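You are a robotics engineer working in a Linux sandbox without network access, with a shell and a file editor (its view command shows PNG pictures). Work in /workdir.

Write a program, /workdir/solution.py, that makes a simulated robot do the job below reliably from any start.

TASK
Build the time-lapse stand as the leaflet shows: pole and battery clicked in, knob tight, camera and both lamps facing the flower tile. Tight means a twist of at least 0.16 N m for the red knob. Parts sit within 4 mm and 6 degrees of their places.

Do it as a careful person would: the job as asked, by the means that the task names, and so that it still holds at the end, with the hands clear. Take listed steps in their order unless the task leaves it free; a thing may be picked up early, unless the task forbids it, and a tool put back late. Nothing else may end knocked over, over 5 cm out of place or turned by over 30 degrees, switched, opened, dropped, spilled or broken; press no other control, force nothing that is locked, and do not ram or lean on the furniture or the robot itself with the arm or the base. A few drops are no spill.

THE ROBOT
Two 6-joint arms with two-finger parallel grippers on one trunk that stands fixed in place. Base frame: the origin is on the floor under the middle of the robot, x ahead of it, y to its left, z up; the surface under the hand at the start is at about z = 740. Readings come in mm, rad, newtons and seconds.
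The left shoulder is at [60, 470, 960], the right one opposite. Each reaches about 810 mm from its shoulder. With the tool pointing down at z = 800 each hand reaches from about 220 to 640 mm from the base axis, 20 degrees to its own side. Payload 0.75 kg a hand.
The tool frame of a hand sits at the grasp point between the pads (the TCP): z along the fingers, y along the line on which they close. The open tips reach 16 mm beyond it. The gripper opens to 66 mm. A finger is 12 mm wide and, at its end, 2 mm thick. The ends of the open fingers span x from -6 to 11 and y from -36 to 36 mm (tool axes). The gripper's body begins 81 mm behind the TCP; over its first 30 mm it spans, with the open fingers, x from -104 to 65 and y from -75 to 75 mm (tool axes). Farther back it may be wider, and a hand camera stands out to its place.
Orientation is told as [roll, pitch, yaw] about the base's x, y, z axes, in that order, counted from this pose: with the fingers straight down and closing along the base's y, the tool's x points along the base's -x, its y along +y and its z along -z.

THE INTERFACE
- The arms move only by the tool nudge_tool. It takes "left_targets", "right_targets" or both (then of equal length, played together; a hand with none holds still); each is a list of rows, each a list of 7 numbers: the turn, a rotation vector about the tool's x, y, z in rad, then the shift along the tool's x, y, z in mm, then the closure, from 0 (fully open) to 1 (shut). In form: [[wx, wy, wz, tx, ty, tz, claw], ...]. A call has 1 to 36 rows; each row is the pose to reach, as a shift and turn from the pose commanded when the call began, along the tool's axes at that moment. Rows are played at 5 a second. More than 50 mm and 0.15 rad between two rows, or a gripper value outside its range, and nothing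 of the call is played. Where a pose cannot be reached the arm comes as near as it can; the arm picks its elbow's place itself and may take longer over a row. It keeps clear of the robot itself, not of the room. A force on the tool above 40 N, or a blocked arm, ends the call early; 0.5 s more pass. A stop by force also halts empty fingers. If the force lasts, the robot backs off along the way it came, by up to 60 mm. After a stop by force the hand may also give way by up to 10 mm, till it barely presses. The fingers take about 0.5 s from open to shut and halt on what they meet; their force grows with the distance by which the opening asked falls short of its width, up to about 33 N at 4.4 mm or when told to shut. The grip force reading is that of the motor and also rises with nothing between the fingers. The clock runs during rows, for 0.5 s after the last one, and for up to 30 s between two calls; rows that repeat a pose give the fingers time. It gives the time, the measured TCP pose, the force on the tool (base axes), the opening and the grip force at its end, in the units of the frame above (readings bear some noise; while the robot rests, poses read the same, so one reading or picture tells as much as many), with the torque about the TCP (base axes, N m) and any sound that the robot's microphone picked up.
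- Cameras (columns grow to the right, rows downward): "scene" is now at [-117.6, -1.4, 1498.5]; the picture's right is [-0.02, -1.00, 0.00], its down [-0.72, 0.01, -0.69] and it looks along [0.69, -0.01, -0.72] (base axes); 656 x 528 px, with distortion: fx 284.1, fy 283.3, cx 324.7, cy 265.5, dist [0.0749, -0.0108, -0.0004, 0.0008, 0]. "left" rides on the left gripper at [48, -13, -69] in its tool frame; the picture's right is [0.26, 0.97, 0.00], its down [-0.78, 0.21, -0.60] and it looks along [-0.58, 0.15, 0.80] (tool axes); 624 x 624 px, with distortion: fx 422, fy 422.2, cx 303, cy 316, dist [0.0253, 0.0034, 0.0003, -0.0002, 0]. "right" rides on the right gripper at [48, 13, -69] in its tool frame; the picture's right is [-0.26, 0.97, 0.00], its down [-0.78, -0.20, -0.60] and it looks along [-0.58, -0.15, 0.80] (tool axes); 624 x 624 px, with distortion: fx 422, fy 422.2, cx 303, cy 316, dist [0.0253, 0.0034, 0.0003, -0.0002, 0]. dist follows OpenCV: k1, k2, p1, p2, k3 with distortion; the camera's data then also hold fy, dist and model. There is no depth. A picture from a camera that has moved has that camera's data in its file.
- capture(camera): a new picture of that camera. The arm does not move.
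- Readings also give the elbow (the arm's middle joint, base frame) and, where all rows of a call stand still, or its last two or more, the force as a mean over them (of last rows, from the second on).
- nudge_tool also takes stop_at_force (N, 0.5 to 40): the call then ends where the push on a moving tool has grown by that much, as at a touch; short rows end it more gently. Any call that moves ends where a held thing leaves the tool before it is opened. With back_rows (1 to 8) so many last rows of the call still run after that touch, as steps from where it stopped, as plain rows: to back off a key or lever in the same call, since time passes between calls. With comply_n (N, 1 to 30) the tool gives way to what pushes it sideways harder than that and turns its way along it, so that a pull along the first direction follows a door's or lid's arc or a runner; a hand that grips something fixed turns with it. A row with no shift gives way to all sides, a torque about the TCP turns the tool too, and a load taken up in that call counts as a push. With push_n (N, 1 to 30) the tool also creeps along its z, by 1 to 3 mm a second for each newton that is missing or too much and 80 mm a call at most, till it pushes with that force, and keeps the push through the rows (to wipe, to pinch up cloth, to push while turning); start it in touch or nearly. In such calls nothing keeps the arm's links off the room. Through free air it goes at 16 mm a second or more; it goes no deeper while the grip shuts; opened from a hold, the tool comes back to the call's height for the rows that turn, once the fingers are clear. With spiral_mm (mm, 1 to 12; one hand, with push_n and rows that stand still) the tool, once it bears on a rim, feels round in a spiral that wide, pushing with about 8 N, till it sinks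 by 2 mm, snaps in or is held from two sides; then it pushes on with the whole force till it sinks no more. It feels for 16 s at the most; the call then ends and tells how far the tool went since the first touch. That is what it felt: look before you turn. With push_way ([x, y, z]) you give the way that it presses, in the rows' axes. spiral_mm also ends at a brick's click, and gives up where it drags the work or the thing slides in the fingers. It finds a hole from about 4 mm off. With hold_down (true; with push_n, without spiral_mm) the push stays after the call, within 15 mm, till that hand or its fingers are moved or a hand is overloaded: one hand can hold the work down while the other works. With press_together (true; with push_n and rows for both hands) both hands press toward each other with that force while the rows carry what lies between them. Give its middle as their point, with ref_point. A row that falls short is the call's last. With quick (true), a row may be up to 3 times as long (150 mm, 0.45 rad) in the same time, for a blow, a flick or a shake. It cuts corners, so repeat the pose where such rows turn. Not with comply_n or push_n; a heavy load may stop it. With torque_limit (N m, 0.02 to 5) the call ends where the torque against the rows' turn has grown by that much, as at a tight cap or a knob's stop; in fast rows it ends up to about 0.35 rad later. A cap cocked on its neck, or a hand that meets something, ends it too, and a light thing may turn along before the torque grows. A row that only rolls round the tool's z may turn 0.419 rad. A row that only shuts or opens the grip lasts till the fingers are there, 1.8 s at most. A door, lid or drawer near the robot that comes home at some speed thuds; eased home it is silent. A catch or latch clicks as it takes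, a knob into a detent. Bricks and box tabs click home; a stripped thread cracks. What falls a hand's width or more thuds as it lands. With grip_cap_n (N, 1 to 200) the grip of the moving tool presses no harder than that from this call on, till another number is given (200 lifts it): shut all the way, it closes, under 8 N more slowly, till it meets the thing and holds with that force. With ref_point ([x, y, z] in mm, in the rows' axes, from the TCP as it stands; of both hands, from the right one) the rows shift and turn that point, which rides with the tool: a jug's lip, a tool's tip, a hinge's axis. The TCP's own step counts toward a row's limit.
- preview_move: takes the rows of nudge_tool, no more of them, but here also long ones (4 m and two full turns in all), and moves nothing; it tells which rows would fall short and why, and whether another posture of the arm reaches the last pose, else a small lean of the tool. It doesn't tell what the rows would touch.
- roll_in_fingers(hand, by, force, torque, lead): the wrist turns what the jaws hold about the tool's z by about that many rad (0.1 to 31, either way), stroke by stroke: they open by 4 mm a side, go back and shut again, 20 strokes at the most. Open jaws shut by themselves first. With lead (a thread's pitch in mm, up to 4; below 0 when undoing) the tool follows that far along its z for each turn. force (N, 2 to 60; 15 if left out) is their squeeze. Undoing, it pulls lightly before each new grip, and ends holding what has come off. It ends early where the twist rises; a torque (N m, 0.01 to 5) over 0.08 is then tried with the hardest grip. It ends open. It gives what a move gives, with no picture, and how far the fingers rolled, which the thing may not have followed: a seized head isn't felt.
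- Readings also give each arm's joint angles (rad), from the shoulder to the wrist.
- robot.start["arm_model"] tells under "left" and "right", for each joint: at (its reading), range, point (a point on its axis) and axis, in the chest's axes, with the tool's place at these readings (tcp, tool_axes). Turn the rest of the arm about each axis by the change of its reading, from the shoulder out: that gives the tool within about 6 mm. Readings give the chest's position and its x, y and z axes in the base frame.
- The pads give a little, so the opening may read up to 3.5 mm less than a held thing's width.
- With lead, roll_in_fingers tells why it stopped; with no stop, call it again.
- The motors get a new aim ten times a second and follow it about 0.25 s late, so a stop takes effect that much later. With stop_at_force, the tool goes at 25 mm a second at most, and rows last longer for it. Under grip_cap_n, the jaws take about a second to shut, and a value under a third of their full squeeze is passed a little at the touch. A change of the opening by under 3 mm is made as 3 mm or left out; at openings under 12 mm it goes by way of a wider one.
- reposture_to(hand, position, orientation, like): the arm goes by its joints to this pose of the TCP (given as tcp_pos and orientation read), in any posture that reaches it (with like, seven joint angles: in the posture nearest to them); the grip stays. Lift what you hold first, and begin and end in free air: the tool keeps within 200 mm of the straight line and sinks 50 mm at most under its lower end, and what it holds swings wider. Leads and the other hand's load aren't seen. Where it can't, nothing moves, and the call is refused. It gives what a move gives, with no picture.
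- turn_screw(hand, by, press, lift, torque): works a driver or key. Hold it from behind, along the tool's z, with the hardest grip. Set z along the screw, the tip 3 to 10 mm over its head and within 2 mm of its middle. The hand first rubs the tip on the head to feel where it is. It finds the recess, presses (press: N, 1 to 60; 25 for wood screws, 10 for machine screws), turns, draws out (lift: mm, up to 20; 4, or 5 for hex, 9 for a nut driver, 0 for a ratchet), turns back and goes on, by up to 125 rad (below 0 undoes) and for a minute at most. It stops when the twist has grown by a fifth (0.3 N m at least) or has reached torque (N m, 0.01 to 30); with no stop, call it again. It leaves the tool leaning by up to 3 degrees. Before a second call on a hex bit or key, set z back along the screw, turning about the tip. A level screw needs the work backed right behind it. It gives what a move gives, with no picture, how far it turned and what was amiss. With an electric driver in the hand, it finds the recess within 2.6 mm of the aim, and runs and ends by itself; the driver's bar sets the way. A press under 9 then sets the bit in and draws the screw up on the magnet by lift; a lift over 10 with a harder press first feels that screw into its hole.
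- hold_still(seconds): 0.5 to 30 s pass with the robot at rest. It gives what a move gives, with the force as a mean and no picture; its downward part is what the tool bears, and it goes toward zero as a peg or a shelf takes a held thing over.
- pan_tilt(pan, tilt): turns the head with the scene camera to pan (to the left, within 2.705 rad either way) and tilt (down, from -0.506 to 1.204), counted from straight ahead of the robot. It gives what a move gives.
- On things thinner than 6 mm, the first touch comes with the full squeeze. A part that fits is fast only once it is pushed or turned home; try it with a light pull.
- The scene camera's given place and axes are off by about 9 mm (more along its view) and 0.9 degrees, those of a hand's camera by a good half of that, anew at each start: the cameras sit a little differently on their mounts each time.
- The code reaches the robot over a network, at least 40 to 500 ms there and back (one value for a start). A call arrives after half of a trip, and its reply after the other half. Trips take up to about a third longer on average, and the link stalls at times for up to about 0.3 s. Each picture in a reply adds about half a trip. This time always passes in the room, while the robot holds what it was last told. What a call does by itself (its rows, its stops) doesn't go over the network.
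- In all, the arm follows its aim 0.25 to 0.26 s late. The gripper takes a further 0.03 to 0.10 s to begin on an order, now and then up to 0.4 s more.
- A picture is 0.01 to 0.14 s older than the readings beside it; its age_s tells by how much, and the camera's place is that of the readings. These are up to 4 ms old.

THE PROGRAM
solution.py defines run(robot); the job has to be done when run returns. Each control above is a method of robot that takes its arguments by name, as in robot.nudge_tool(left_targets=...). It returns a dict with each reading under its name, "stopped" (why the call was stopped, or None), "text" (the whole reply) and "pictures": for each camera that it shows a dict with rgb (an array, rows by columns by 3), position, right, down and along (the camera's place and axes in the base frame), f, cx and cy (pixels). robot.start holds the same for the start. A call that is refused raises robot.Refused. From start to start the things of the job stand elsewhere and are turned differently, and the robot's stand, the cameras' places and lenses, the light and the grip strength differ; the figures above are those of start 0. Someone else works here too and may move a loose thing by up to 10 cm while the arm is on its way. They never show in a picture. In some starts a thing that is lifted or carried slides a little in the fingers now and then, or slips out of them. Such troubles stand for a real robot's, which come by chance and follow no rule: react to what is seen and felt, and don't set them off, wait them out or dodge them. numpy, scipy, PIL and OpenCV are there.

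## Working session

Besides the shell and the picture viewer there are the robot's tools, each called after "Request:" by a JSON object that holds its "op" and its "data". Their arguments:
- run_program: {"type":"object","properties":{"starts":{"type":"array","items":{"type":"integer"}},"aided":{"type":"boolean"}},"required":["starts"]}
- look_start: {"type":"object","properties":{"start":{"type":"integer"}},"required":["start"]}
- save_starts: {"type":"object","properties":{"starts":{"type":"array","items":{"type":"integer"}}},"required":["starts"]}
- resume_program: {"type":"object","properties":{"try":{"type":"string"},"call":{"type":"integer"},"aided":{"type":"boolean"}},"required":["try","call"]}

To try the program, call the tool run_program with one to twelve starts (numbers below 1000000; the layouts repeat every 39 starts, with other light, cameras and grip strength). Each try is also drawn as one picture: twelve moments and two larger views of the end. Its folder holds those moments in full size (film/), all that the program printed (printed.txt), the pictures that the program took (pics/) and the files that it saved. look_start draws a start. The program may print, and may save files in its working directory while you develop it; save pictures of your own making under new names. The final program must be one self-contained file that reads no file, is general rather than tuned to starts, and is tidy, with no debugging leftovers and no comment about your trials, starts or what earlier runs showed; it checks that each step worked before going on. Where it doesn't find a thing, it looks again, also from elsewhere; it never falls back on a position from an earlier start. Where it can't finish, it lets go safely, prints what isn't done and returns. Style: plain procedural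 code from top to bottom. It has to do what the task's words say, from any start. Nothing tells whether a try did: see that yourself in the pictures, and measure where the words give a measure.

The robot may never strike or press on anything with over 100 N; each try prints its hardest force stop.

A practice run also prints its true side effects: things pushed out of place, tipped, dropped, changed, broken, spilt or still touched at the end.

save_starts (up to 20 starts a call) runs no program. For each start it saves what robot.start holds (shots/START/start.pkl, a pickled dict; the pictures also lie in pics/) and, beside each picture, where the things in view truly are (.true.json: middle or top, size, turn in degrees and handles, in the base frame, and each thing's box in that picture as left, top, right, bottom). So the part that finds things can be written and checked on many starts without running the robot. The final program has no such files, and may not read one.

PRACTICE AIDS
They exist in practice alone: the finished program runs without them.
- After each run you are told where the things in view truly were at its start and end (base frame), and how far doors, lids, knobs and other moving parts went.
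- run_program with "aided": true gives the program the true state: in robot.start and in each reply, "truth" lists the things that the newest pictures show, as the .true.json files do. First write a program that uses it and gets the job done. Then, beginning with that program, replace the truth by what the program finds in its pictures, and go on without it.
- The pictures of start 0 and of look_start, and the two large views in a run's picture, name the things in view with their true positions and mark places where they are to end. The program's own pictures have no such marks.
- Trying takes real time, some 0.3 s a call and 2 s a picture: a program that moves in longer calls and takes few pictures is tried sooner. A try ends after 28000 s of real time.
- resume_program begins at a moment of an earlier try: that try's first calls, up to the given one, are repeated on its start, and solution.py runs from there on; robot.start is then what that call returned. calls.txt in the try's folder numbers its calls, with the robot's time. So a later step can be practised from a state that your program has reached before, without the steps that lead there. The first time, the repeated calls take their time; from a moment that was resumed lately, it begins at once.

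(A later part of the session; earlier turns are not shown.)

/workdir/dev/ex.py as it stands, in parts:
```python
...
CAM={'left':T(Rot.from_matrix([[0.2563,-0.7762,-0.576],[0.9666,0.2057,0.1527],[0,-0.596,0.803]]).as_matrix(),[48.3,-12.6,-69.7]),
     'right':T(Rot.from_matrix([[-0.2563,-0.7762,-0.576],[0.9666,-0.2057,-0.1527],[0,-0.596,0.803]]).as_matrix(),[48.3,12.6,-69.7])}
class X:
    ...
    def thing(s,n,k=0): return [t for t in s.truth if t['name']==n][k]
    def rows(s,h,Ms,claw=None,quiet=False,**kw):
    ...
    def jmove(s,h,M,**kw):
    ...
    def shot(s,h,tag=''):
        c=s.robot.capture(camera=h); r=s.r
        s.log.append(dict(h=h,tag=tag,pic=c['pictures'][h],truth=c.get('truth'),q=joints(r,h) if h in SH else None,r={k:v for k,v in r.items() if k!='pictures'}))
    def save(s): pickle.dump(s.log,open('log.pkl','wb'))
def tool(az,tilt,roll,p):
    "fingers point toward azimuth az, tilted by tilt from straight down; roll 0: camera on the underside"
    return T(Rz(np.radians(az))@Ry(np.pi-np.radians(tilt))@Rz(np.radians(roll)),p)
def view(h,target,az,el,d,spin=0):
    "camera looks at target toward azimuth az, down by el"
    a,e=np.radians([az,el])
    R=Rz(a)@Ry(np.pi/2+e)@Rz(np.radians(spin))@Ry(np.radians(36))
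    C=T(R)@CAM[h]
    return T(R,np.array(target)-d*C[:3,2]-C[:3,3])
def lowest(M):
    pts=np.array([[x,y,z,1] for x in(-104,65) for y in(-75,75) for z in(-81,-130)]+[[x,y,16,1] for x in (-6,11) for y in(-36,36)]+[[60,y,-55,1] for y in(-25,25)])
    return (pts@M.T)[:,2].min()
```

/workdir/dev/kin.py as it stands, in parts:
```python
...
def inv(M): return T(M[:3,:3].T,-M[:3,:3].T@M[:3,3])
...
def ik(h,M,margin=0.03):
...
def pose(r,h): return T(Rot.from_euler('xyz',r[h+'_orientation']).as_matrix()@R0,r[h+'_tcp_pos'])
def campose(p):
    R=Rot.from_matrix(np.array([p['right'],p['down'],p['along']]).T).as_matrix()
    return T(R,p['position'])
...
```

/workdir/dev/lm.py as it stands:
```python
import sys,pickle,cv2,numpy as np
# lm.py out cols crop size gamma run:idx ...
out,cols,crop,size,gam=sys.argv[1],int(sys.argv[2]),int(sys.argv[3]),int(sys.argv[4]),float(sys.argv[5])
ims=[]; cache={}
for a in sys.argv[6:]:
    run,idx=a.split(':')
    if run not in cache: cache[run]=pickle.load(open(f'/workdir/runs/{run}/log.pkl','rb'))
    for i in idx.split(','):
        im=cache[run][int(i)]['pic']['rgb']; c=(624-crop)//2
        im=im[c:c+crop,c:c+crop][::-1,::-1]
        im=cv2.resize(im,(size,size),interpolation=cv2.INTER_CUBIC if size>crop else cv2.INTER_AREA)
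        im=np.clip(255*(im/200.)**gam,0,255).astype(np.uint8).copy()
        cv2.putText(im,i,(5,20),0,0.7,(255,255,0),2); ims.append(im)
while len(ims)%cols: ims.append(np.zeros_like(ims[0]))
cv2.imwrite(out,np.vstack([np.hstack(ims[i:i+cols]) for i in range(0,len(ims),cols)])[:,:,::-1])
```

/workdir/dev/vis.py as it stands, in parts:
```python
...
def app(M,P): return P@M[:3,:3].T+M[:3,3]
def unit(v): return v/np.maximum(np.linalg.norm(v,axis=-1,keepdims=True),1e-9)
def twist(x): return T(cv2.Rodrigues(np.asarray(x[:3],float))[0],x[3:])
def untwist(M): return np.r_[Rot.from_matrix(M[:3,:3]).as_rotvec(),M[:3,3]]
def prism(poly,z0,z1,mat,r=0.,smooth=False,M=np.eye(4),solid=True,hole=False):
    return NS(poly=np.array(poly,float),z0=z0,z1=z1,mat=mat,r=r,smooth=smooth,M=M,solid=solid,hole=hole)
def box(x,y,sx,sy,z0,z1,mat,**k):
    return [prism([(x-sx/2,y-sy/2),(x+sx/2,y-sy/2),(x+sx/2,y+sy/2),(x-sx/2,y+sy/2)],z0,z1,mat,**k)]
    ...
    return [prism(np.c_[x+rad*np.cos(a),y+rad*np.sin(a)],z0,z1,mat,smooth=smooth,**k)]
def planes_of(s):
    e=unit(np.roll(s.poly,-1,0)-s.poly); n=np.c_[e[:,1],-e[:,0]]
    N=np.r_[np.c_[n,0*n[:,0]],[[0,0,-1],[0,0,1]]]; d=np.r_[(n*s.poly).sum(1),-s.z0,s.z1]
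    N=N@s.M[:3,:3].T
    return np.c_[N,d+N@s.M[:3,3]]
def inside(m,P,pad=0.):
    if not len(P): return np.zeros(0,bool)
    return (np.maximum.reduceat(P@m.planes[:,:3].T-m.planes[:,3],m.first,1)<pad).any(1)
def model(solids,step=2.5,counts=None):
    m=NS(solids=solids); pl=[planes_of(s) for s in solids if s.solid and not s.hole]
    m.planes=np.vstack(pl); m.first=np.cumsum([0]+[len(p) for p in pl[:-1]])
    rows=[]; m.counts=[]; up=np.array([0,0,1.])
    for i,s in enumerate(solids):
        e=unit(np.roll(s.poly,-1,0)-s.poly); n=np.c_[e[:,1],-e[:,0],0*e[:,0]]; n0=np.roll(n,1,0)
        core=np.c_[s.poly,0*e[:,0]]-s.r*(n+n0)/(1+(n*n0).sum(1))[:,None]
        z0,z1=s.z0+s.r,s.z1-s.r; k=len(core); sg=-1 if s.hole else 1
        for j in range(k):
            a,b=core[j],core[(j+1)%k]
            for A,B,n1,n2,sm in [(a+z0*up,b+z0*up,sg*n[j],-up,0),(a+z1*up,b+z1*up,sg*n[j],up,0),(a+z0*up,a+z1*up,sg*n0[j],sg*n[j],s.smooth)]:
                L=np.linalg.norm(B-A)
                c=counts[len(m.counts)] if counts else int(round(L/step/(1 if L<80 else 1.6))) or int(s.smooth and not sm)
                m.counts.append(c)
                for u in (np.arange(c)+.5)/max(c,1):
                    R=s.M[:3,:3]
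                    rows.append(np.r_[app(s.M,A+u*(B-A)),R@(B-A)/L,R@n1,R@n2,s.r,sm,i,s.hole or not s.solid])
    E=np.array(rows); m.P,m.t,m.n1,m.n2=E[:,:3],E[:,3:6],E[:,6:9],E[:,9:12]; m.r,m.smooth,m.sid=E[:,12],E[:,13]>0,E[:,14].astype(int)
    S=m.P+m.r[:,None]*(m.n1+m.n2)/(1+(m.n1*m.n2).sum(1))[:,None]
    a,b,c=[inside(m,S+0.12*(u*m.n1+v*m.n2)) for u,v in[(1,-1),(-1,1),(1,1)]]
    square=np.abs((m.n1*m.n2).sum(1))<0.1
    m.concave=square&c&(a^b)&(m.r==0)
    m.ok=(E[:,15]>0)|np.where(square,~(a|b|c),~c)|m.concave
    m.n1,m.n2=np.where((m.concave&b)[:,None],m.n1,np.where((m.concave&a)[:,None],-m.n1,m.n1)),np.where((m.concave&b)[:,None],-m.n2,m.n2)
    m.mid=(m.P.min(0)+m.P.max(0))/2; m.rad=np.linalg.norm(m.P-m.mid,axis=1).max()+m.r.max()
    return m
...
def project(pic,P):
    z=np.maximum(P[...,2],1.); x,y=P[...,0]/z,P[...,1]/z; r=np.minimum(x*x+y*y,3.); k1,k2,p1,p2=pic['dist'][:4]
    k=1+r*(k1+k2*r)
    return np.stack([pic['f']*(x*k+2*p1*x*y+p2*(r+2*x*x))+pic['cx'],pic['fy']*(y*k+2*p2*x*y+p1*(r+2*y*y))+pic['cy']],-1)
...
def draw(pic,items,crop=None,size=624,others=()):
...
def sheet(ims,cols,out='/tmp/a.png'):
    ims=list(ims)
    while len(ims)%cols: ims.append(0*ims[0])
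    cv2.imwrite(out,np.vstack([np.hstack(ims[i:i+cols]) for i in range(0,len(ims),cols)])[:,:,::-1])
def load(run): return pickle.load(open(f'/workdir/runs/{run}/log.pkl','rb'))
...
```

View /tmp/a.png

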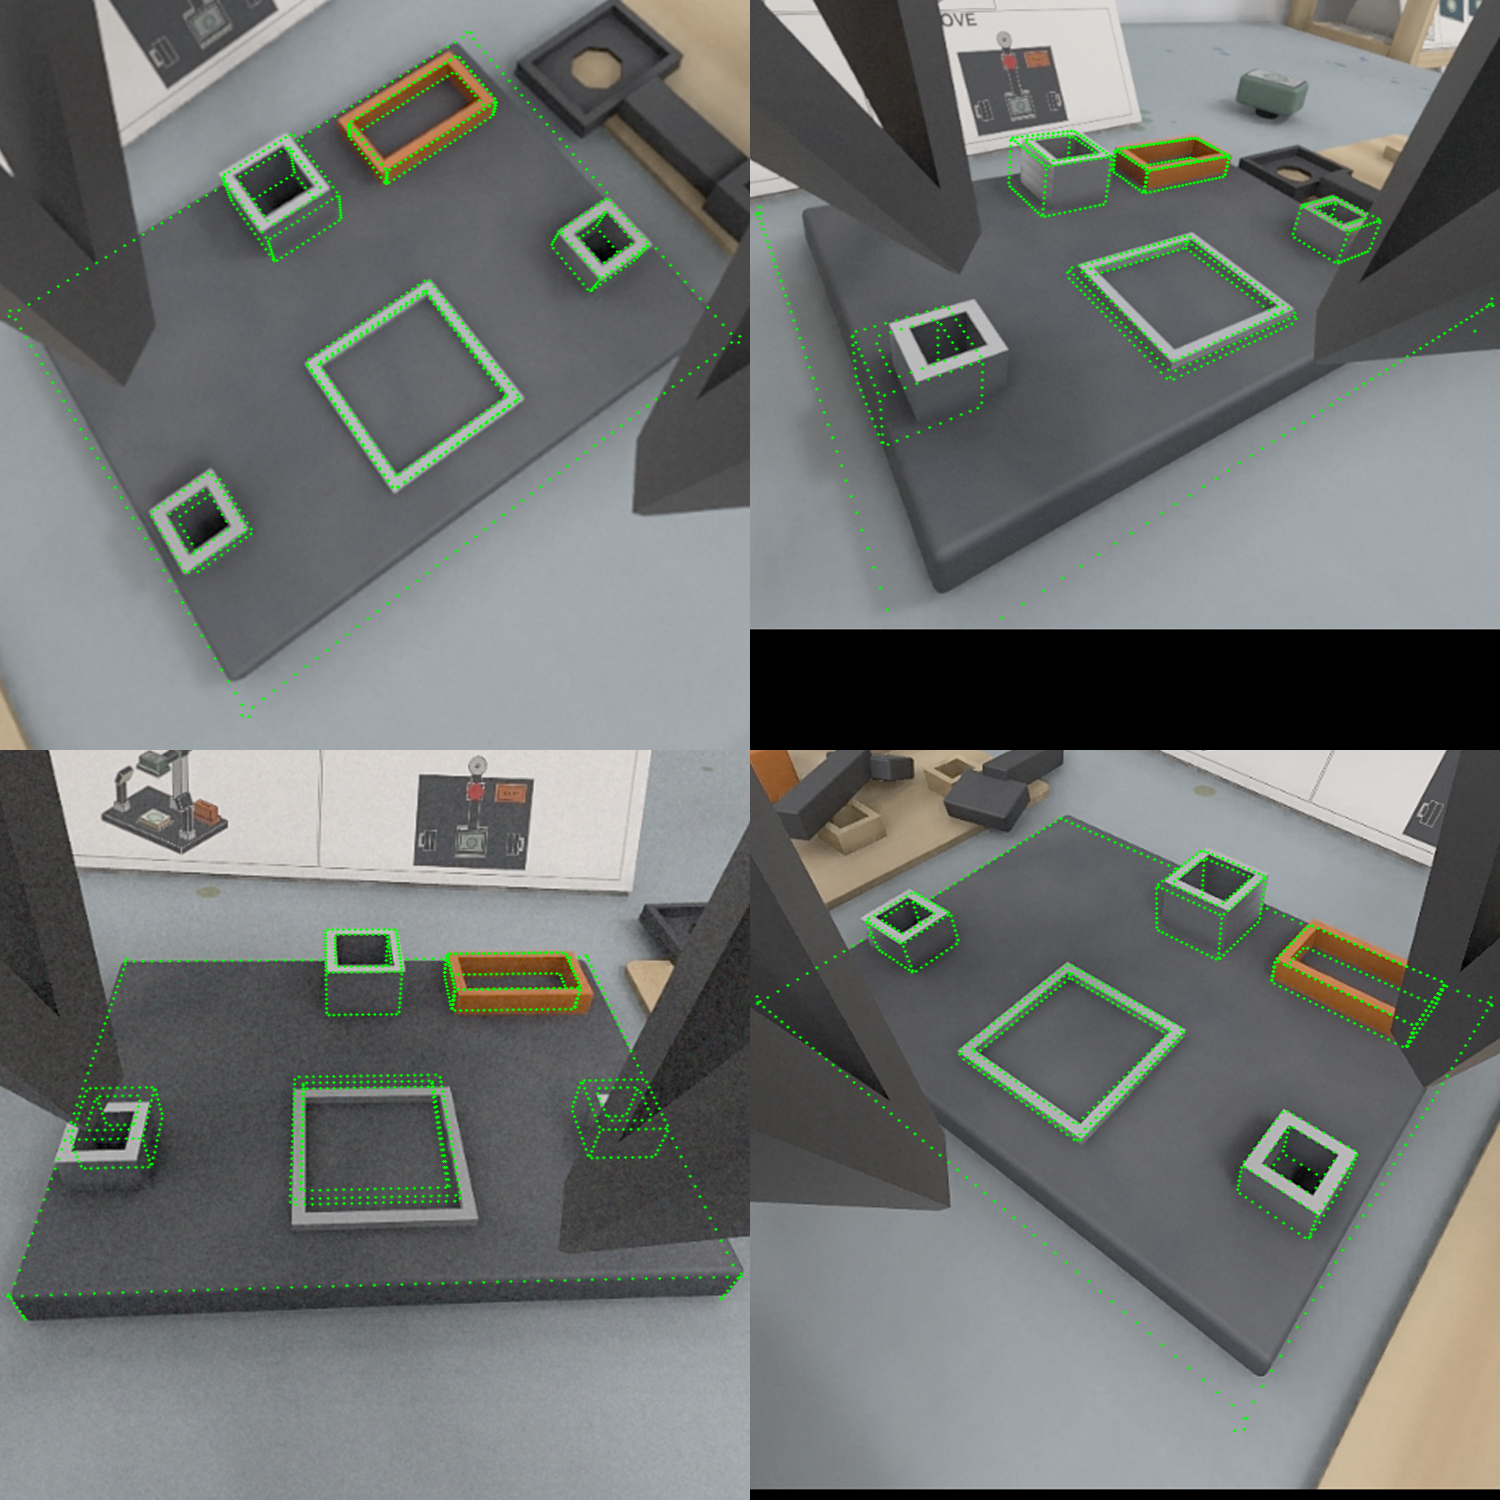

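```bash
cd /workdir/dev; cat > /tmp/h.py <<'E'
import sys; sys.path.insert(0,'/workdir/dev')
from fitbase import *
from scipy.optimize import least_squares
Hh=cv2.getPerspectiveTransform(np.float32([(897,1248),(1090,1268),(1070,1428),(867,1406)]),np.float32([(-125,95),(125,95),(125,-95),(-125,-95)]))
print(cv2.perspectiveTransform(np.float32([[(990,1282),(1027,1270),(1078,1276),(1074,1306),(1023,1300),(975,1370),(897,1361),(1052,1378),(996,1240)]]),Hh)[0])
L=load('006_start30'); B=T(Rz(np.radians(-90)),[458,95,740])
def o(p,off=0): return 623-(92+(np.array(p,float)-[off,0]+.5)*440/520-.5)
obs={1:dict(t=o([(226,314),(315,271),(386,342),(294,399)]),l=o([(91,381),(150,363),(173,402),(112,436)]),p=o([(177,195),(223,177),(250,205),(203,221)]),b=o([(255,185),(326,162),(352,182),(283,209)]),f=o([(398,237),(433,227),(463,256),(428,268)])),
4:dict(t=o([(743,309),(842,281),(931,349),(825,394)],520),l=o([(577,358),(653,340),(680,379),(598,404)],520),p=o([(692,203),(747,194),(773,210),(717,220)],520),b=o([(775,205),(853,195),(876,213),(800,225)],520))}
def rect(x,y,sx,sy,z): return np.array([(x-sx/2,y+sy/2,z),(x+sx/2,y+sy/2,z),(x+sx/2,y-sy/2,z),(x-sx/2,y-sy/2,z)])
def res(v):
    ty,tz,lx,ly,ls,lz,py,ps,bx,by,bl,bi,bz=v[12:]
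    G=dict(t=rect(0,ty,66,66,tz),l=rect(-lx,ly,ls,ls,lz),f=rect(lx,ly,ls,ls,lz),p=rect(0,py,ps,ps,46),b=rect(bx,by,bl,bi,bz)); r=[[ty+30]]
    for j,i in enumerate(obs):
        M=inv(campose(L[i]['pic']))@B@twist(v[6*j:6*j+6])
        for k in obs[i]: r.append((project(L[i]['pic'],app(M,G[k]))-obs[i][k]).ravel())
    return np.concatenate(r)
s=least_squares(res,np.r_[np.zeros(12),-30,24,100,-30,27,36,65,36,72,65,65,35,32]); print(s.x[12:],np.abs(s.fun).max()); print(s.x[:12])
E
python3 /tmp/h.py
```

```text
[[  0.7   65.09]
 [ 45.29  84.48]
 [111.05  83.62]
 [110.87  46.66]
 [ 45.75  47.45]
 [ -0.73 -40.95]
 [-98.58 -40.2 ]
 [ 95.25 -40.68]
 [ -0.07 117.73]]
[-30.    23.72 100.79 -27.05  28.65  36.6   77.41  36.1   73.72  72.25  66.64  31.59  35.47] 4.215222020847875
[ -0.01   0.02  -0.03  -3.51  -6.79 -13.83  -0.02   0.02  -0.04   1.76  -7.19 -14.61]
```

```bash
cd /workdir; cat > solution.py <<'E'
import sys; sys.path.insert(0,'/workdir/dev')
from ex import *
def run(robot):
    x=X(robot)
    x.jmove('right',tool(30,0,0,[280,-330,1050]),quiet=True)
    x.jmove('left',tool(-30,0,0,[280,330,1050]),quiet=True)
    for h,sg in (('left',1),('right',-1)):
        x.jmove(h,tool(0,70,0,[560,sg*470,1150]),quiet=True)
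        for c in (0,0.3,0.6,1,0):
            x.rows(h,[x.cmd[h]]*2,claw=c,quiet=True); x.shot(h,'finger')
    # the left hand seen by the right
    x.jmove('left',tool(-90,0,0,[330,120,1000]),quiet=True)
    x.jmove('right',view('right',[330,120,1070],75,0,300),quiet=True)
    for az in (-90,-45,0,45,90):
        x.jmove('left',tool(az,0,0,[330,120,1000]),quiet=True); x.shot('right','hand')
    x.jmove('left',tool(-60,70,0,[330,20,1050]),quiet=True); x.shot('right','hand')
    x.jmove('left',tool(-30,0,0,[280,400,1050]),quiet=True)
    c=np.array(x.thing('little camera')['centre'])
    for az,el,d in [(20,80,190),(20,60,200),(50,60,200),(-10,60,200),(20,40,260),(-20,40,260),(20,25,300)]:
        M=view('right',c,az,el,d)
        if lowest(M)>790 and x.jmove('right',M,quiet=True): x.shot('right','little camera')
    b=np.array(x.thing('stand base')['centre']); rng=np.random.default_rng(0)
    x.jmove('right',tool(30,0,0,[280,-400,1050]),quiet=True)
    for h,sg in (('left',1),('right',-1)):
        n=0
        while n<22:
            M=view(h,b+[*rng.uniform(-50,50,2),0],rng.uniform(-180,180),rng.uniform(35,90),rng.uniform(220,380),rng.uniform(-180,180))
            qs=[q for q in ik(h,M,0.1) if abs(q[3])<1.5 and q[4]>0.3]
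            if not qs or lowest(M)<860 or M[0,3]>520 or M[2,2]>-0.55 or M[1,3]>80+b[1]: continue
            x.jmove(h,M,quiet=True); x.shot(h,'stand base'); x.log[-1]['cmd']=x.cmd[h]; n+=1
        x.jmove(h,tool(-30*sg,0,0,[280,sg*400,1050]),quiet=True)
    x.save()
E
```

```text
(no output)
```

Request:
{"op": "run_program", "data": {"starts": [16,21,19], "aided": true}}

```text
start 16: the program ran to its end; ended at 186 s after 147 calls; force stops 0; side effects: none; picture: runs/008_start16/film.png
truly, at the start (base frame, mm): stand base middle [411.0, -62.0, 763.0], turned -88.0 degrees; flower tile middle [302.0, -360.0, 754.0], turned 66.0 degrees; camera boom middle [477.0, -279.0, 765.0], turned 95.0 degrees; counterweight middle [336.0, 272.0, 756.0], turned 77.0 degrees; little camera middle [588.0, -404.0, 758.0], turned -105.0 degrees; little lamp middle [519.0, 128.0, 752.0], turned -72.0 degrees; little lamp middle [428.0, 185.0, 762.0], turned 117.0 degrees; orange battery middle [412.0, 256.0, 764.0], turned -92.0 degrees; square pole middle [492.0, 253.0, 833.0], turned -92.0 degrees; red knob middle [322.0, 180.0, 758.0], turned 179.0 degrees; boom and camera board middle [408.0, -315.0, 748.0], turned -90.0 degrees; pole and lamp board middle [420.0, 210.0, 750.0], turned -92.0 degrees
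truly, at the end (base frame, mm): stand base middle [411.0, -62.0, 763.0], turned -88.0 degrees; flower tile middle [302.0, -360.0, 754.0], turned 66.0 degrees; camera boom middle [477.0, -279.0, 765.0], turned 95.0 degrees; counterweight middle [336.0, 272.0, 756.0], turned 77.0 degrees; little camera middle [588.0, -404.0, 758.0], turned -105.0 degrees; little lamp middle [519.0, 128.0, 752.0], turned -72.0 degrees; little lamp middle [428.0, 185.0, 762.0], turned 117.0 degrees; orange battery middle [412.0, 256.0, 764.0], turned -92.0 degrees; square pole middle [492.0, 253.0, 833.0], turned -92.0 degrees; red knob middle [322.0, 180.0, 758.0], turned 179.0 degrees; camera stand leaflet middle [715.0, -41.0, 873.0], turned -93.0 degrees; pole and lamp board middle [420.0, 210.0, 750.0], turned -92.0 degrees

start 21: the program ran to its end; ended at 274 s after 140 calls; force stops 0; side effects: none; picture: runs/008_start21/film.png
truly, at the start (base frame, mm): stand base middle [423.0, 45.0, 763.0], turned -90.0 degrees; flower tile middle [289.0, -241.0, 754.0], turned 95.0 degrees; camera boom middle [406.0, -169.0, 765.0], turned -93.0 degrees; counterweight middle [328.0, 391.0, 756.0], turned -3.0 degrees; little camera middle [581.0, -113.0, 758.0], turned 147.0 degrees; little lamp middle [476.0, 297.0, 755.0], turned 75.0 degrees; little lamp middle [388.0, 207.0, 752.0], turned -109.0 degrees; orange battery middle [418.0, 348.0, 759.0], turned -75.0 degrees; square pole middle [480.0, 349.0, 833.0], turned -93.0 degrees; red knob middle [300.0, 218.0, 758.0], turned -109.0 degrees; pole and lamp board middle [408.0, 307.0, 750.0], turned -93.0 degrees; boom and camera board middle [401.0, -220.0, 748.0], turned -93.0 degrees
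truly, at the end (base frame, mm): stand base middle [423.0, 45.0, 763.0], turned -90.0 degrees; flower tile middle [289.0, -241.0, 754.0], turned 95.0 degrees; camera boom middle [406.0, -169.0, 765.0], turned -93.0 degrees; counterweight middle [328.0, 391.0, 756.0], turned -3.0 degrees; little camera middle [581.0, -113.0, 758.0], turned 147.0 degrees; little lamp middle [476.0, 297.0, 755.0], turned 75.0 degrees; little lamp middle [388.0, 207.0, 752.0], turned -109.0 degrees; orange battery middle [418.0, 348.0, 759.0], turned -75.0 degrees; square pole middle [480.0, 349.0, 833.0], turned -93.0 degrees; red knob middle [300.0, 218.0, 758.0], turned -109.0 degrees; pole and lamp board middle [408.0, 307.0, 750.0], turned -93.0 degrees; boom and camera board middle [401.0, -220.0, 748.0], turned -93.0 degrees
unreachable
unreachable
unreachable

start 19: the program ran to its end; ended at 257 s after 146 calls; force stops 0; side effects: none; picture: runs/008_start19/film.png
truly, at the start (base frame, mm): stand base middle [408.0, 10.0, 763.0], turned -88.0 degrees; flower tile middle [286.0, -360.0, 754.0], turned -8.0 degrees; camera boom middle [406.0, -225.0, 765.0], turned 103.0 degrees; counterweight middle [340.0, 310.0, 756.0], turned -81.0 degrees; little camera middle [550.0, -347.0, 758.0], turned 175.0 degrees; little lamp middle [492.0, 247.0, 754.0], turned 117.0 degrees; little lamp middle [323.0, 250.0, 753.0], turned -89.0 degrees; orange battery middle [398.0, 295.0, 764.0], turned -90.0 degrees; square pole middle [478.0, 295.0, 833.0], turned -90.0 degrees; red knob middle [345.0, 198.0, 758.0], turned 166.0 degrees; pole and lamp board middle [408.0, 250.0, 750.0], turned -90.0 degrees; boom and camera board middle [380.0, -308.0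, 748.0], turned -83.0 degrees
truly, at the end (base frame, mm): stand base middle [408.0, 10.0, 763.0], turned -88.0 degrees; flower tile middle [286.0, -360.0, 754.0], turned -8.0 degrees; camera boom middle [406.0, -225.0, 765.0], turned 103.0 degrees; counterweight middle [340.0, 310.0, 756.0], turned -81.0 degrees; little camera middle [550.0, -347.0, 758.0], turned 175.0 degrees; little lamp middle [492.0, 247.0, 754.0], turned 117.0 degrees; little lamp middle [323.0, 250.0, 753.0], turned -89.0 degrees; orange battery middle [398.0, 295.0, 764.0], turned -90.0 degrees; square pole middle [478.0, 295.0, 833.0], turned -90.0 degrees; red knob middle [345.0, 198.0, 758.0], turned 166.0 degrees; boom and camera board middle [380.0, -308.0, 748.0], turned -83.0 degrees; pole and lamp board middle [408.0, 250.0, 750.0], turned -90.0 degrees
```

```bash
cd /workdir; python3 -c "
import sys; sys.path.insert(0,'dev')
from vis import *
L=load('008_start16'); print([(i,l['tag'][:4],l['r'][l['h']+'_width']) for i,l in enumerate(L[:24])])"; python3 dev/lm.py /tmp/a.png 3 624 520 0.5 008_start16:5,7,8,10,11,12,14,15,17
```

```text
[(0, 'fing', 65.9), (1, 'fing', 46.0), (2, 'fing', 26.1), (3, 'fing', 0.0), (4, 'fing', 65.9), (5, 'fing', 65.9), (6, 'fing', 46.0), (7, 'fing', 26.1), (8, 'fing', 0.0), (9, 'fing', 65.5), (10, 'hand', 65.5), (11, 'hand', 65.5), (12, 'hand', 65.5), (13, 'hand', 65.5), (14, 'hand', 65.5), (15, 'hand', 65.5), (16, 'litt', 65.5), (17, 'litt', 65.5), (18, 'litt', 65.5), (19, 'litt', 65.5), (20, 'litt', 65.5), (21, 'litt', 65.5), (22, 'litt', 65.5), (23, 'stan', 65.9)]
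```

View /tmp/a.png

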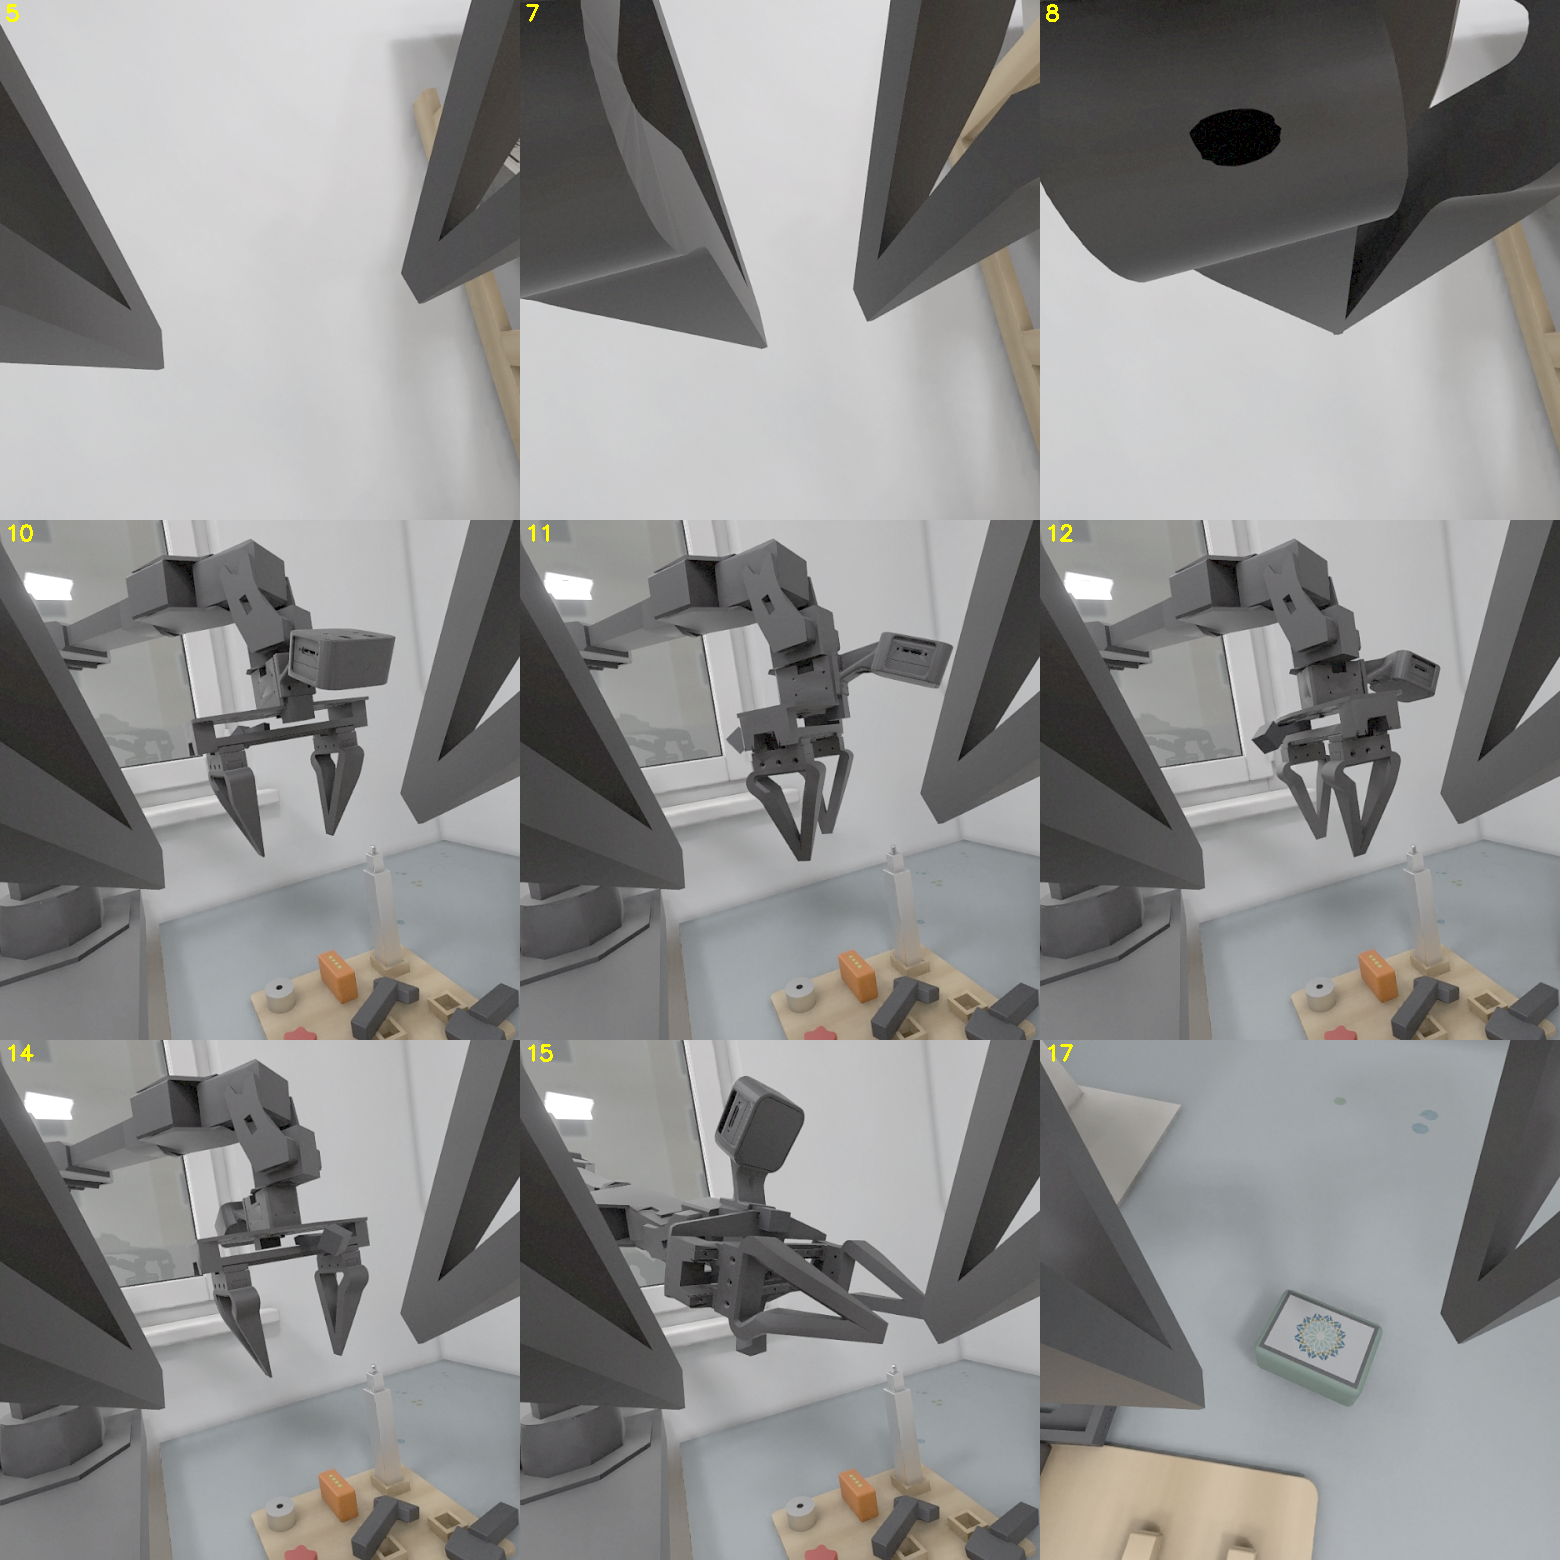

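```bash
cd /workdir/dev; python3 - <<'E'
s=open('vis.py').read()
a=s.index('def prism('); b=s.index('def box(')
s=s[:a]+'''def prism(poly,z0,z1,mat,r=0.,smooth=False,M=np.eye(4),solid=True,hole=False,top=None,drawn=True):
    rings=np.array([np.c_[poly,[z0]*len(poly)],np.c_[poly if top is None else top,[z1]*len(poly)]],float)
    rings=app(M,rings); up=M[:3,2]
    side=unit(np.cross(np.roll(rings[0],-1,0)-rings[0],rings[1]-rings[0]))
    N=np.r_[side,[-up,up]]; d=(N*np.r_[rings[0],rings[:,0]]).sum(1)
    return NS(rings=rings,planes=np.c_[N,d],mat=mat,r=r,smooth=smooth,solid=solid,hole=hole,drawn=drawn)
def rect(x0,x1,y0,y1): return [(x0,y0),(x1,y0),(x1,y1),(x0,y1)]
'''+s[b:]
a=s.index('def planes_of'); b=s.index('def inside')
s=s[:a]+s[b:]
s=s.replace("pl=[planes_of(s) for s","pl=[s.planes for s")
a=s.index("        e=unit(np.roll(s.poly,-1,0)-s.poly); n=np.c_[e[:,1],-e[:,0],0*e[:,0]]"); b=s.index("    E=np.array(rows)")
s=s[:a]+'''        if not s.drawn: continue
        N=s.planes[:,:3]; k=len(N)-2; sg=-1 if s.hole else 1
        core=s.rings-s.r*np.array([[np.linalg.solve(N[[(j-1)%k,j,k+e]],np.ones(3)) for j in range(k)] for e in (0,1)]) if s.r else s.rings
        for j in range(k):
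            for A,B,n1,n2,sm in [(core[0,j],core[0,(j+1)%k],sg*N[j],N[k],0),(core[1,j],core[1,(j+1)%k],sg*N[j],N[k+1],0),(core[0,j],core[1,j],sg*N[(j-1)%k],sg*N[j],s.smooth)]:
                L=np.linalg.norm(B-A)
                c=counts[len(m.counts)] if counts else int(round(L/step/(1 if L<80 else 1.6))) or int(s.smooth and not sm)
                m.counts.append(c)
                for u in (np.arange(c)+.5)/max(c,1):
                    rows.append(np.r_[A+u*(B-A),(B-A)/L,n1,n2,s.r,sm,i,s.hole or not s.solid])
'''+s[b:]
open('vis.py','w').write(s)
E
cat > fitfing.py <<'E'
from vis import *
from ex import CAM
import inspect
np.set_printoptions(precision=2,suppress=True,linewidth=170)
def defaults(f): return {k:v.default for k,v in inspect.signature(f).parameters.items()}
def fingers(w,xa0=-6,xb0=6,ya0=0,yb0=1,zt=16,xa1=-15,xb1=33,ya1=0,yb1=17,z1=-40):
    out=[]
    for s in (1,-1):
        f=lambda a,b:sorted([s*(w/2+a),s*(w/2+b)])
        out.append(prism(rect(xa1,xb1,*f(ya1,yb1)),z1,zt,'f',top=rect(xa0,xb0,*f(ya0,yb0))))
    return out
if __name__=='__main__':
    ims=[]
    for run in ['008_start16','008_start21','008_start19']:
        L=load(run)
        for i in (0,5,6):
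            l=L[i]; m=model(fingers(l['r'][l['h']+'_width']),1.5)
            ims.append(draw(l['pic'],[(m,inv(CAM[l['h']]))],None,400))
    sheet(ims,3)
E
python3 fitfing.py
```

```text
(no output)
```

View /tmp/a.png

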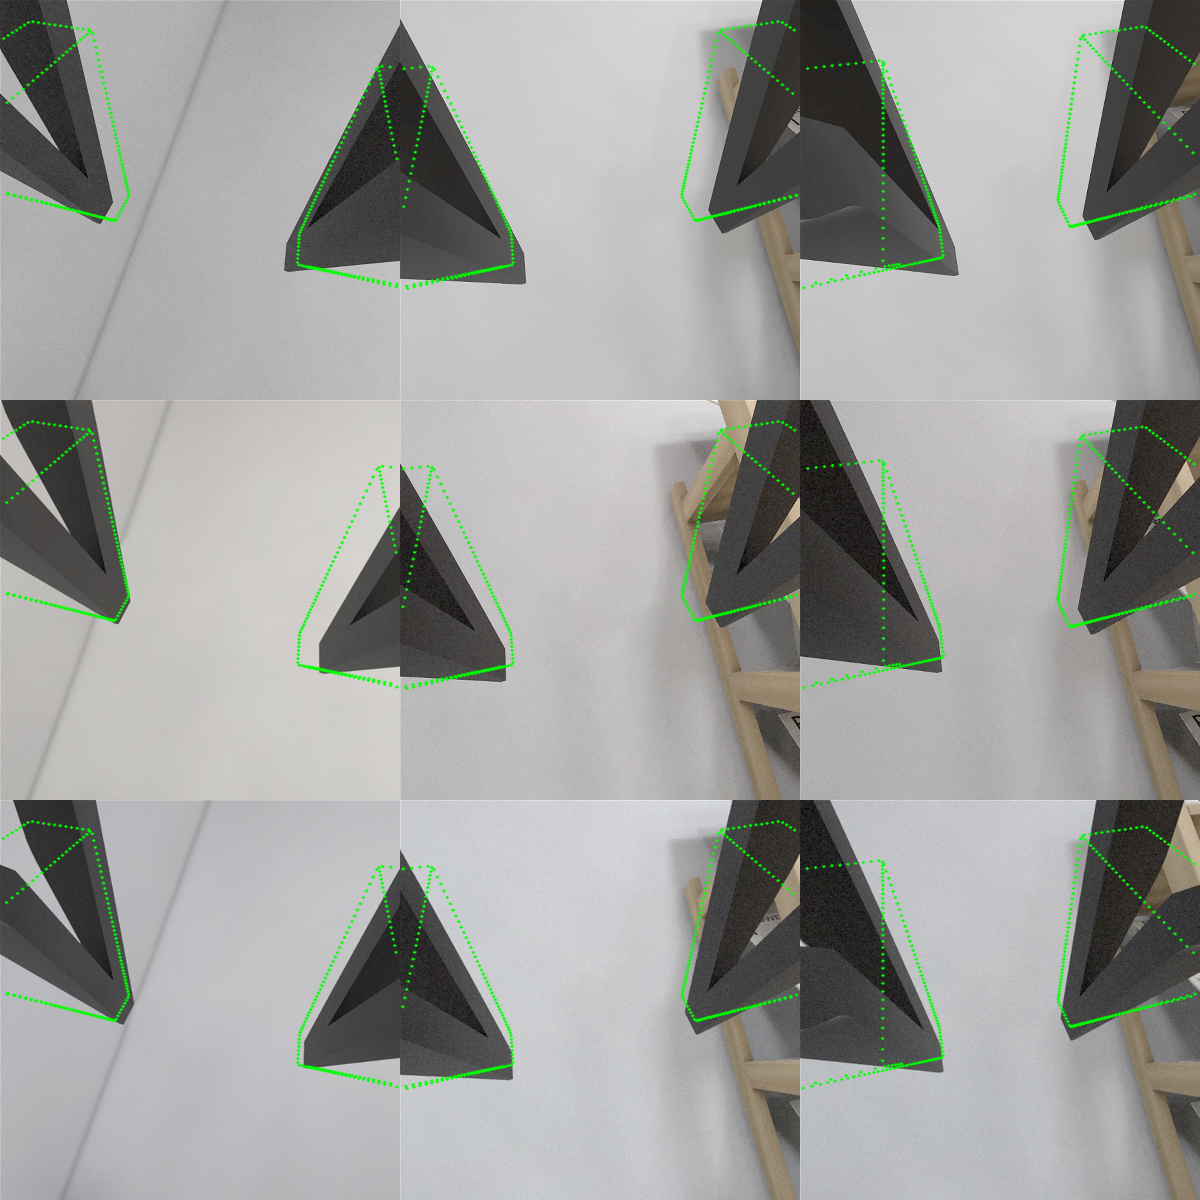

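```bash
cd /workdir/dev; cat > fitfing2.py <<'E'
from fitfing import *
from scipy.optimize import least_squares
def undist(pic,uv):
    K=np.array([[pic['f'],0,pic['cx']],[0,pic['fy'],pic['cy']],[0,0,1]])
    return cv2.undistortPoints(uv.reshape(-1,1,2).astype(float),K,np.array(pic['dist'])).reshape(-1,2)
obs=[]; mounts=[]
for run in ['008_start16','008_start21','008_start19']:
    L=load(run)
    for h,idx in (('left',(0,1,2)),('right',(5,6,7))):
        mounts.append(h)
        for i in idx:
            l=L[i]; g=cv2.GaussianBlur(l['pic']['rgb'].max(2),(0,0),0.8); mask=(g<62).astype(np.uint8)
            n,lab,st,cen=cv2.connectedComponentsWithStats(mask)
            for k in np.argsort(-st[1:,4])[:2]+1:
                c=max(cv2.findContours((lab==k).astype(np.uint8),0,1)[0],key=len); hull=cv2.convexHull(c); c=c[:,0].astype(float)
                tip=c[np.argmin(np.linalg.norm(c-[303,250],axis=1))]
                d=np.array([cv2.pointPolygonTest(hull,tuple(p),True) for p in c]); r=np.linalg.norm(c-tip,axis=1)
                ok=(d<2.5)&(c>4).all(1)&(c<619).all(1)&(r<(400 if i%5<2 else 130))&((r<60)|(np.arange(len(c))%5==0))
                obs.append((len(mounts)-1,l['r'][h+'_width'],1 if cen[k][0]>303 else -1,undist(l['pic'],c[ok])))
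par=defaults(fingers); par.pop('w'); par['z1']=-30; free=['xa0','xb0','yb0','xa1','xb1','ya1','yb1','ya0','zt']
def res(v):
    p={**par,**dict(zip(free,v))}; X=v[len(free):].reshape(-1,6); out=[(X/[.01,.01,.01,4,4,4]).ravel()*3,[(p['zt']-16)*20,(p['xa0']+p['xb0'])*20]]
    for k,w,s,pts in obs:
        M=inv(CAM[mounts[k]]@twist(X[k])); rg=fingers(w,**p)[0 if s>0 else 1].rings
        ext=rg[0]+(rg[0]-rg[1])*0.9
        V=[rg[1]]
        for a,b in zip(app(M,rg[1]),app(M,ext)):
            pass
        A,B=app(M,rg[1]),app(M,ext); u=np.minimum(1,(A[:,2]-12)/(A[:,2]-B[:,2]))[:,None]
        V=np.r_[A,A+u*(B-A)]; uv=V[:,:2]/V[:,2:]
        hl=uv[cv2.convexHull(uv.astype('f4'),returnPoints=False)[:,0]]; e=unit(np.roll(hl,-1,0)-hl); n=np.c_[e[:,1],-e[:,0]]
        out.append((pts@n.T-(n*hl).sum(1)).max(1)*422+0.5)
    return np.concatenate(out)
v=np.r_[[par[k] for k in free],np.zeros(6*len(mounts))]
for fs in (10,2,0.7):
    s=least_squares(res,v,loss='soft_l1',f_scale=fs,x_scale=np.r_[np.ones(len(free)),np.tile([.01]*3+[1]*3,len(mounts))],max_nfev=25); v=s.x
    print(dict(zip(free,np.round(v,2).tolist())),np.median(np.abs(s.fun)),np.percentile(np.abs(s.fun),90))
X=v[len(free):].reshape(-1,6); print(X*[57,57,57,1,1,1])
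p={**par,**dict(zip(free,v))}; ims=[]
for j,run in enumerate(['008_start16','008_start21']):
    L=load(run)
    for i in (0,5,7):
        l=L[i]; m=model(fingers(l['r'][l['h']+'_width'],**p),1.5)
        ims.append(draw(l['pic'],[(m,inv(CAM[l['h']]@twist(X[2*j+(i>4)])))],None,400))
sheet(ims,3)
E
time python3 fitfing2.py
```

```text
{'xa0': -5.07, 'xb0': 5.09, 'yb0': 0.04, 'xa1': -21.61, 'xb1': 15.26, 'ya1': 4.68, 'yb1': 20.04, 'ya0': 1.52, 'zt': 15.98} 0.36203889355349594 0.9359374846608648
{'xa0': -5.01, 'xb0': 5.02, 'yb0': 0.08, 'xa1': -21.43, 'xb1': 14.46, 'ya1': 4.64, 'yb1': 21.67, 'ya0': 1.6, 'zt': 16.0} 0.26670647055071006 0.6049231199475559
{'xa0': -5.01, 'xb0': 5.01, 'yb0': 0.08, 'xa1': -21.34, 'xb1': 14.36, 'ya1': 4.62, 'yb1': 21.92, 'ya0': 1.6, 'zt': 16.0} 0.2594623416988686 0.5920569382528393
[[ 0.1   0.   -0.45 -4.96  2.27  1.92]
 [-0.37  0.52  0.15  5.88  3.97  7.67]
 [-0.5   0.06  0.16  3.31  0.24  8.52]
 [-0.34  0.25 -0.11  2.93  1.25 14.47]
 [ 0.02 -0.05  0.27  2.32  2.25 -1.45]
 [ 0.36 -0.03 -0.54  0.63  6.26  0.71]]
real	0m10.368s
user	0m12.323s
sys	0m0.193s
```

View /tmp/a.png

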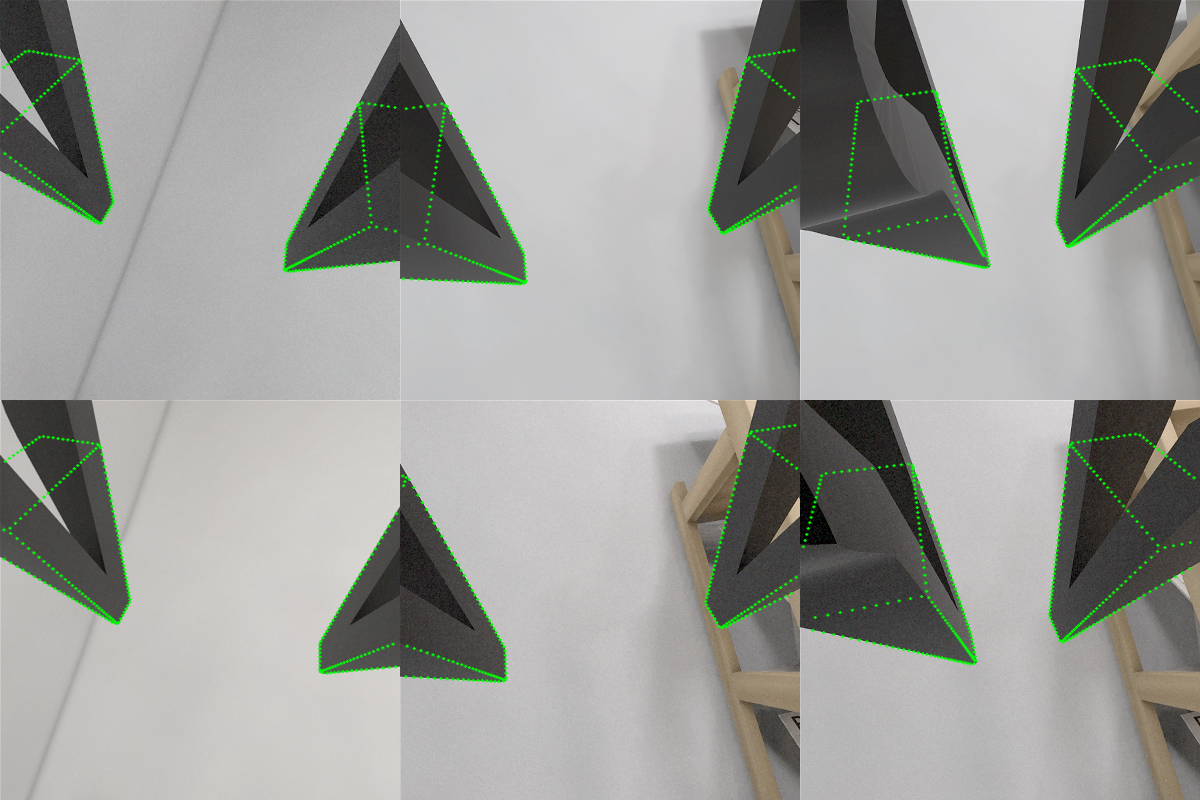

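```bash
cd /workdir/dev; cat > /tmp/g.py <<'E'
import sys; sys.path.insert(0,'/workdir/dev')
from fitfing import *
L=load('008_start16')
p=dict(xa0=-5,xb0=5,ya0=1.5,yb0=2,xa1=-18,xb1=30,ya1=4,yb1=24,z1=-45)
def body(w):
    b=fingers(w,**p)
    for s in (1,-1): b+=box(0,s*(w/2+16),44,30,-81,-45,'f')
    return b+box(0,0,44,150,-108,-81,'f')+box(0,0,52,52,-165,-108,'f')+box(-82,0,44,46,-135,-95,'f')+box(54,-13,20,20,-85,-65,'f')
ims=[]
tips={10:[(264,855),(331,834)],11:[(803,860),(827,832)],12:[(1360,856),(1322,838)],14:[(269,1377),(340,1354)]}
from scipy.optimize import least_squares
for i,off in [(10,(0,520)),(11,(520,520)),(12,(1040,520)),(14,(0,1040))]:
    l=L[i]; M=inv(campose(l['pic']))@pose(l['r'],'left'); m=model(body(66),4)
    tp=623-((np.array(tips[i])-off+.5)*624/520-.5)
    def res(x):
        u=project(l['pic'],app(twist(np.r_[x[:3],0,0,0])@M@twist(x[3:]),np.array([[0,35,16],[0,-35,16.]])))
        if np.abs(u-tp).sum()>np.abs(u[::-1]-tp).sum(): u=u[::-1]
        return np.r_[(u-tp).ravel(),x/([.04]*6+[5]*3)]
    x=least_squares(res,np.zeros(9)).x; M=twist(np.r_[x[:3],0,0,0])@M@twist(x[3:])
    ims.append(draw(l['pic'],[(m,M)],15,560))
sheet(ims,2)
E
python3 /tmp/g.py
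```

```text
(no output)
```

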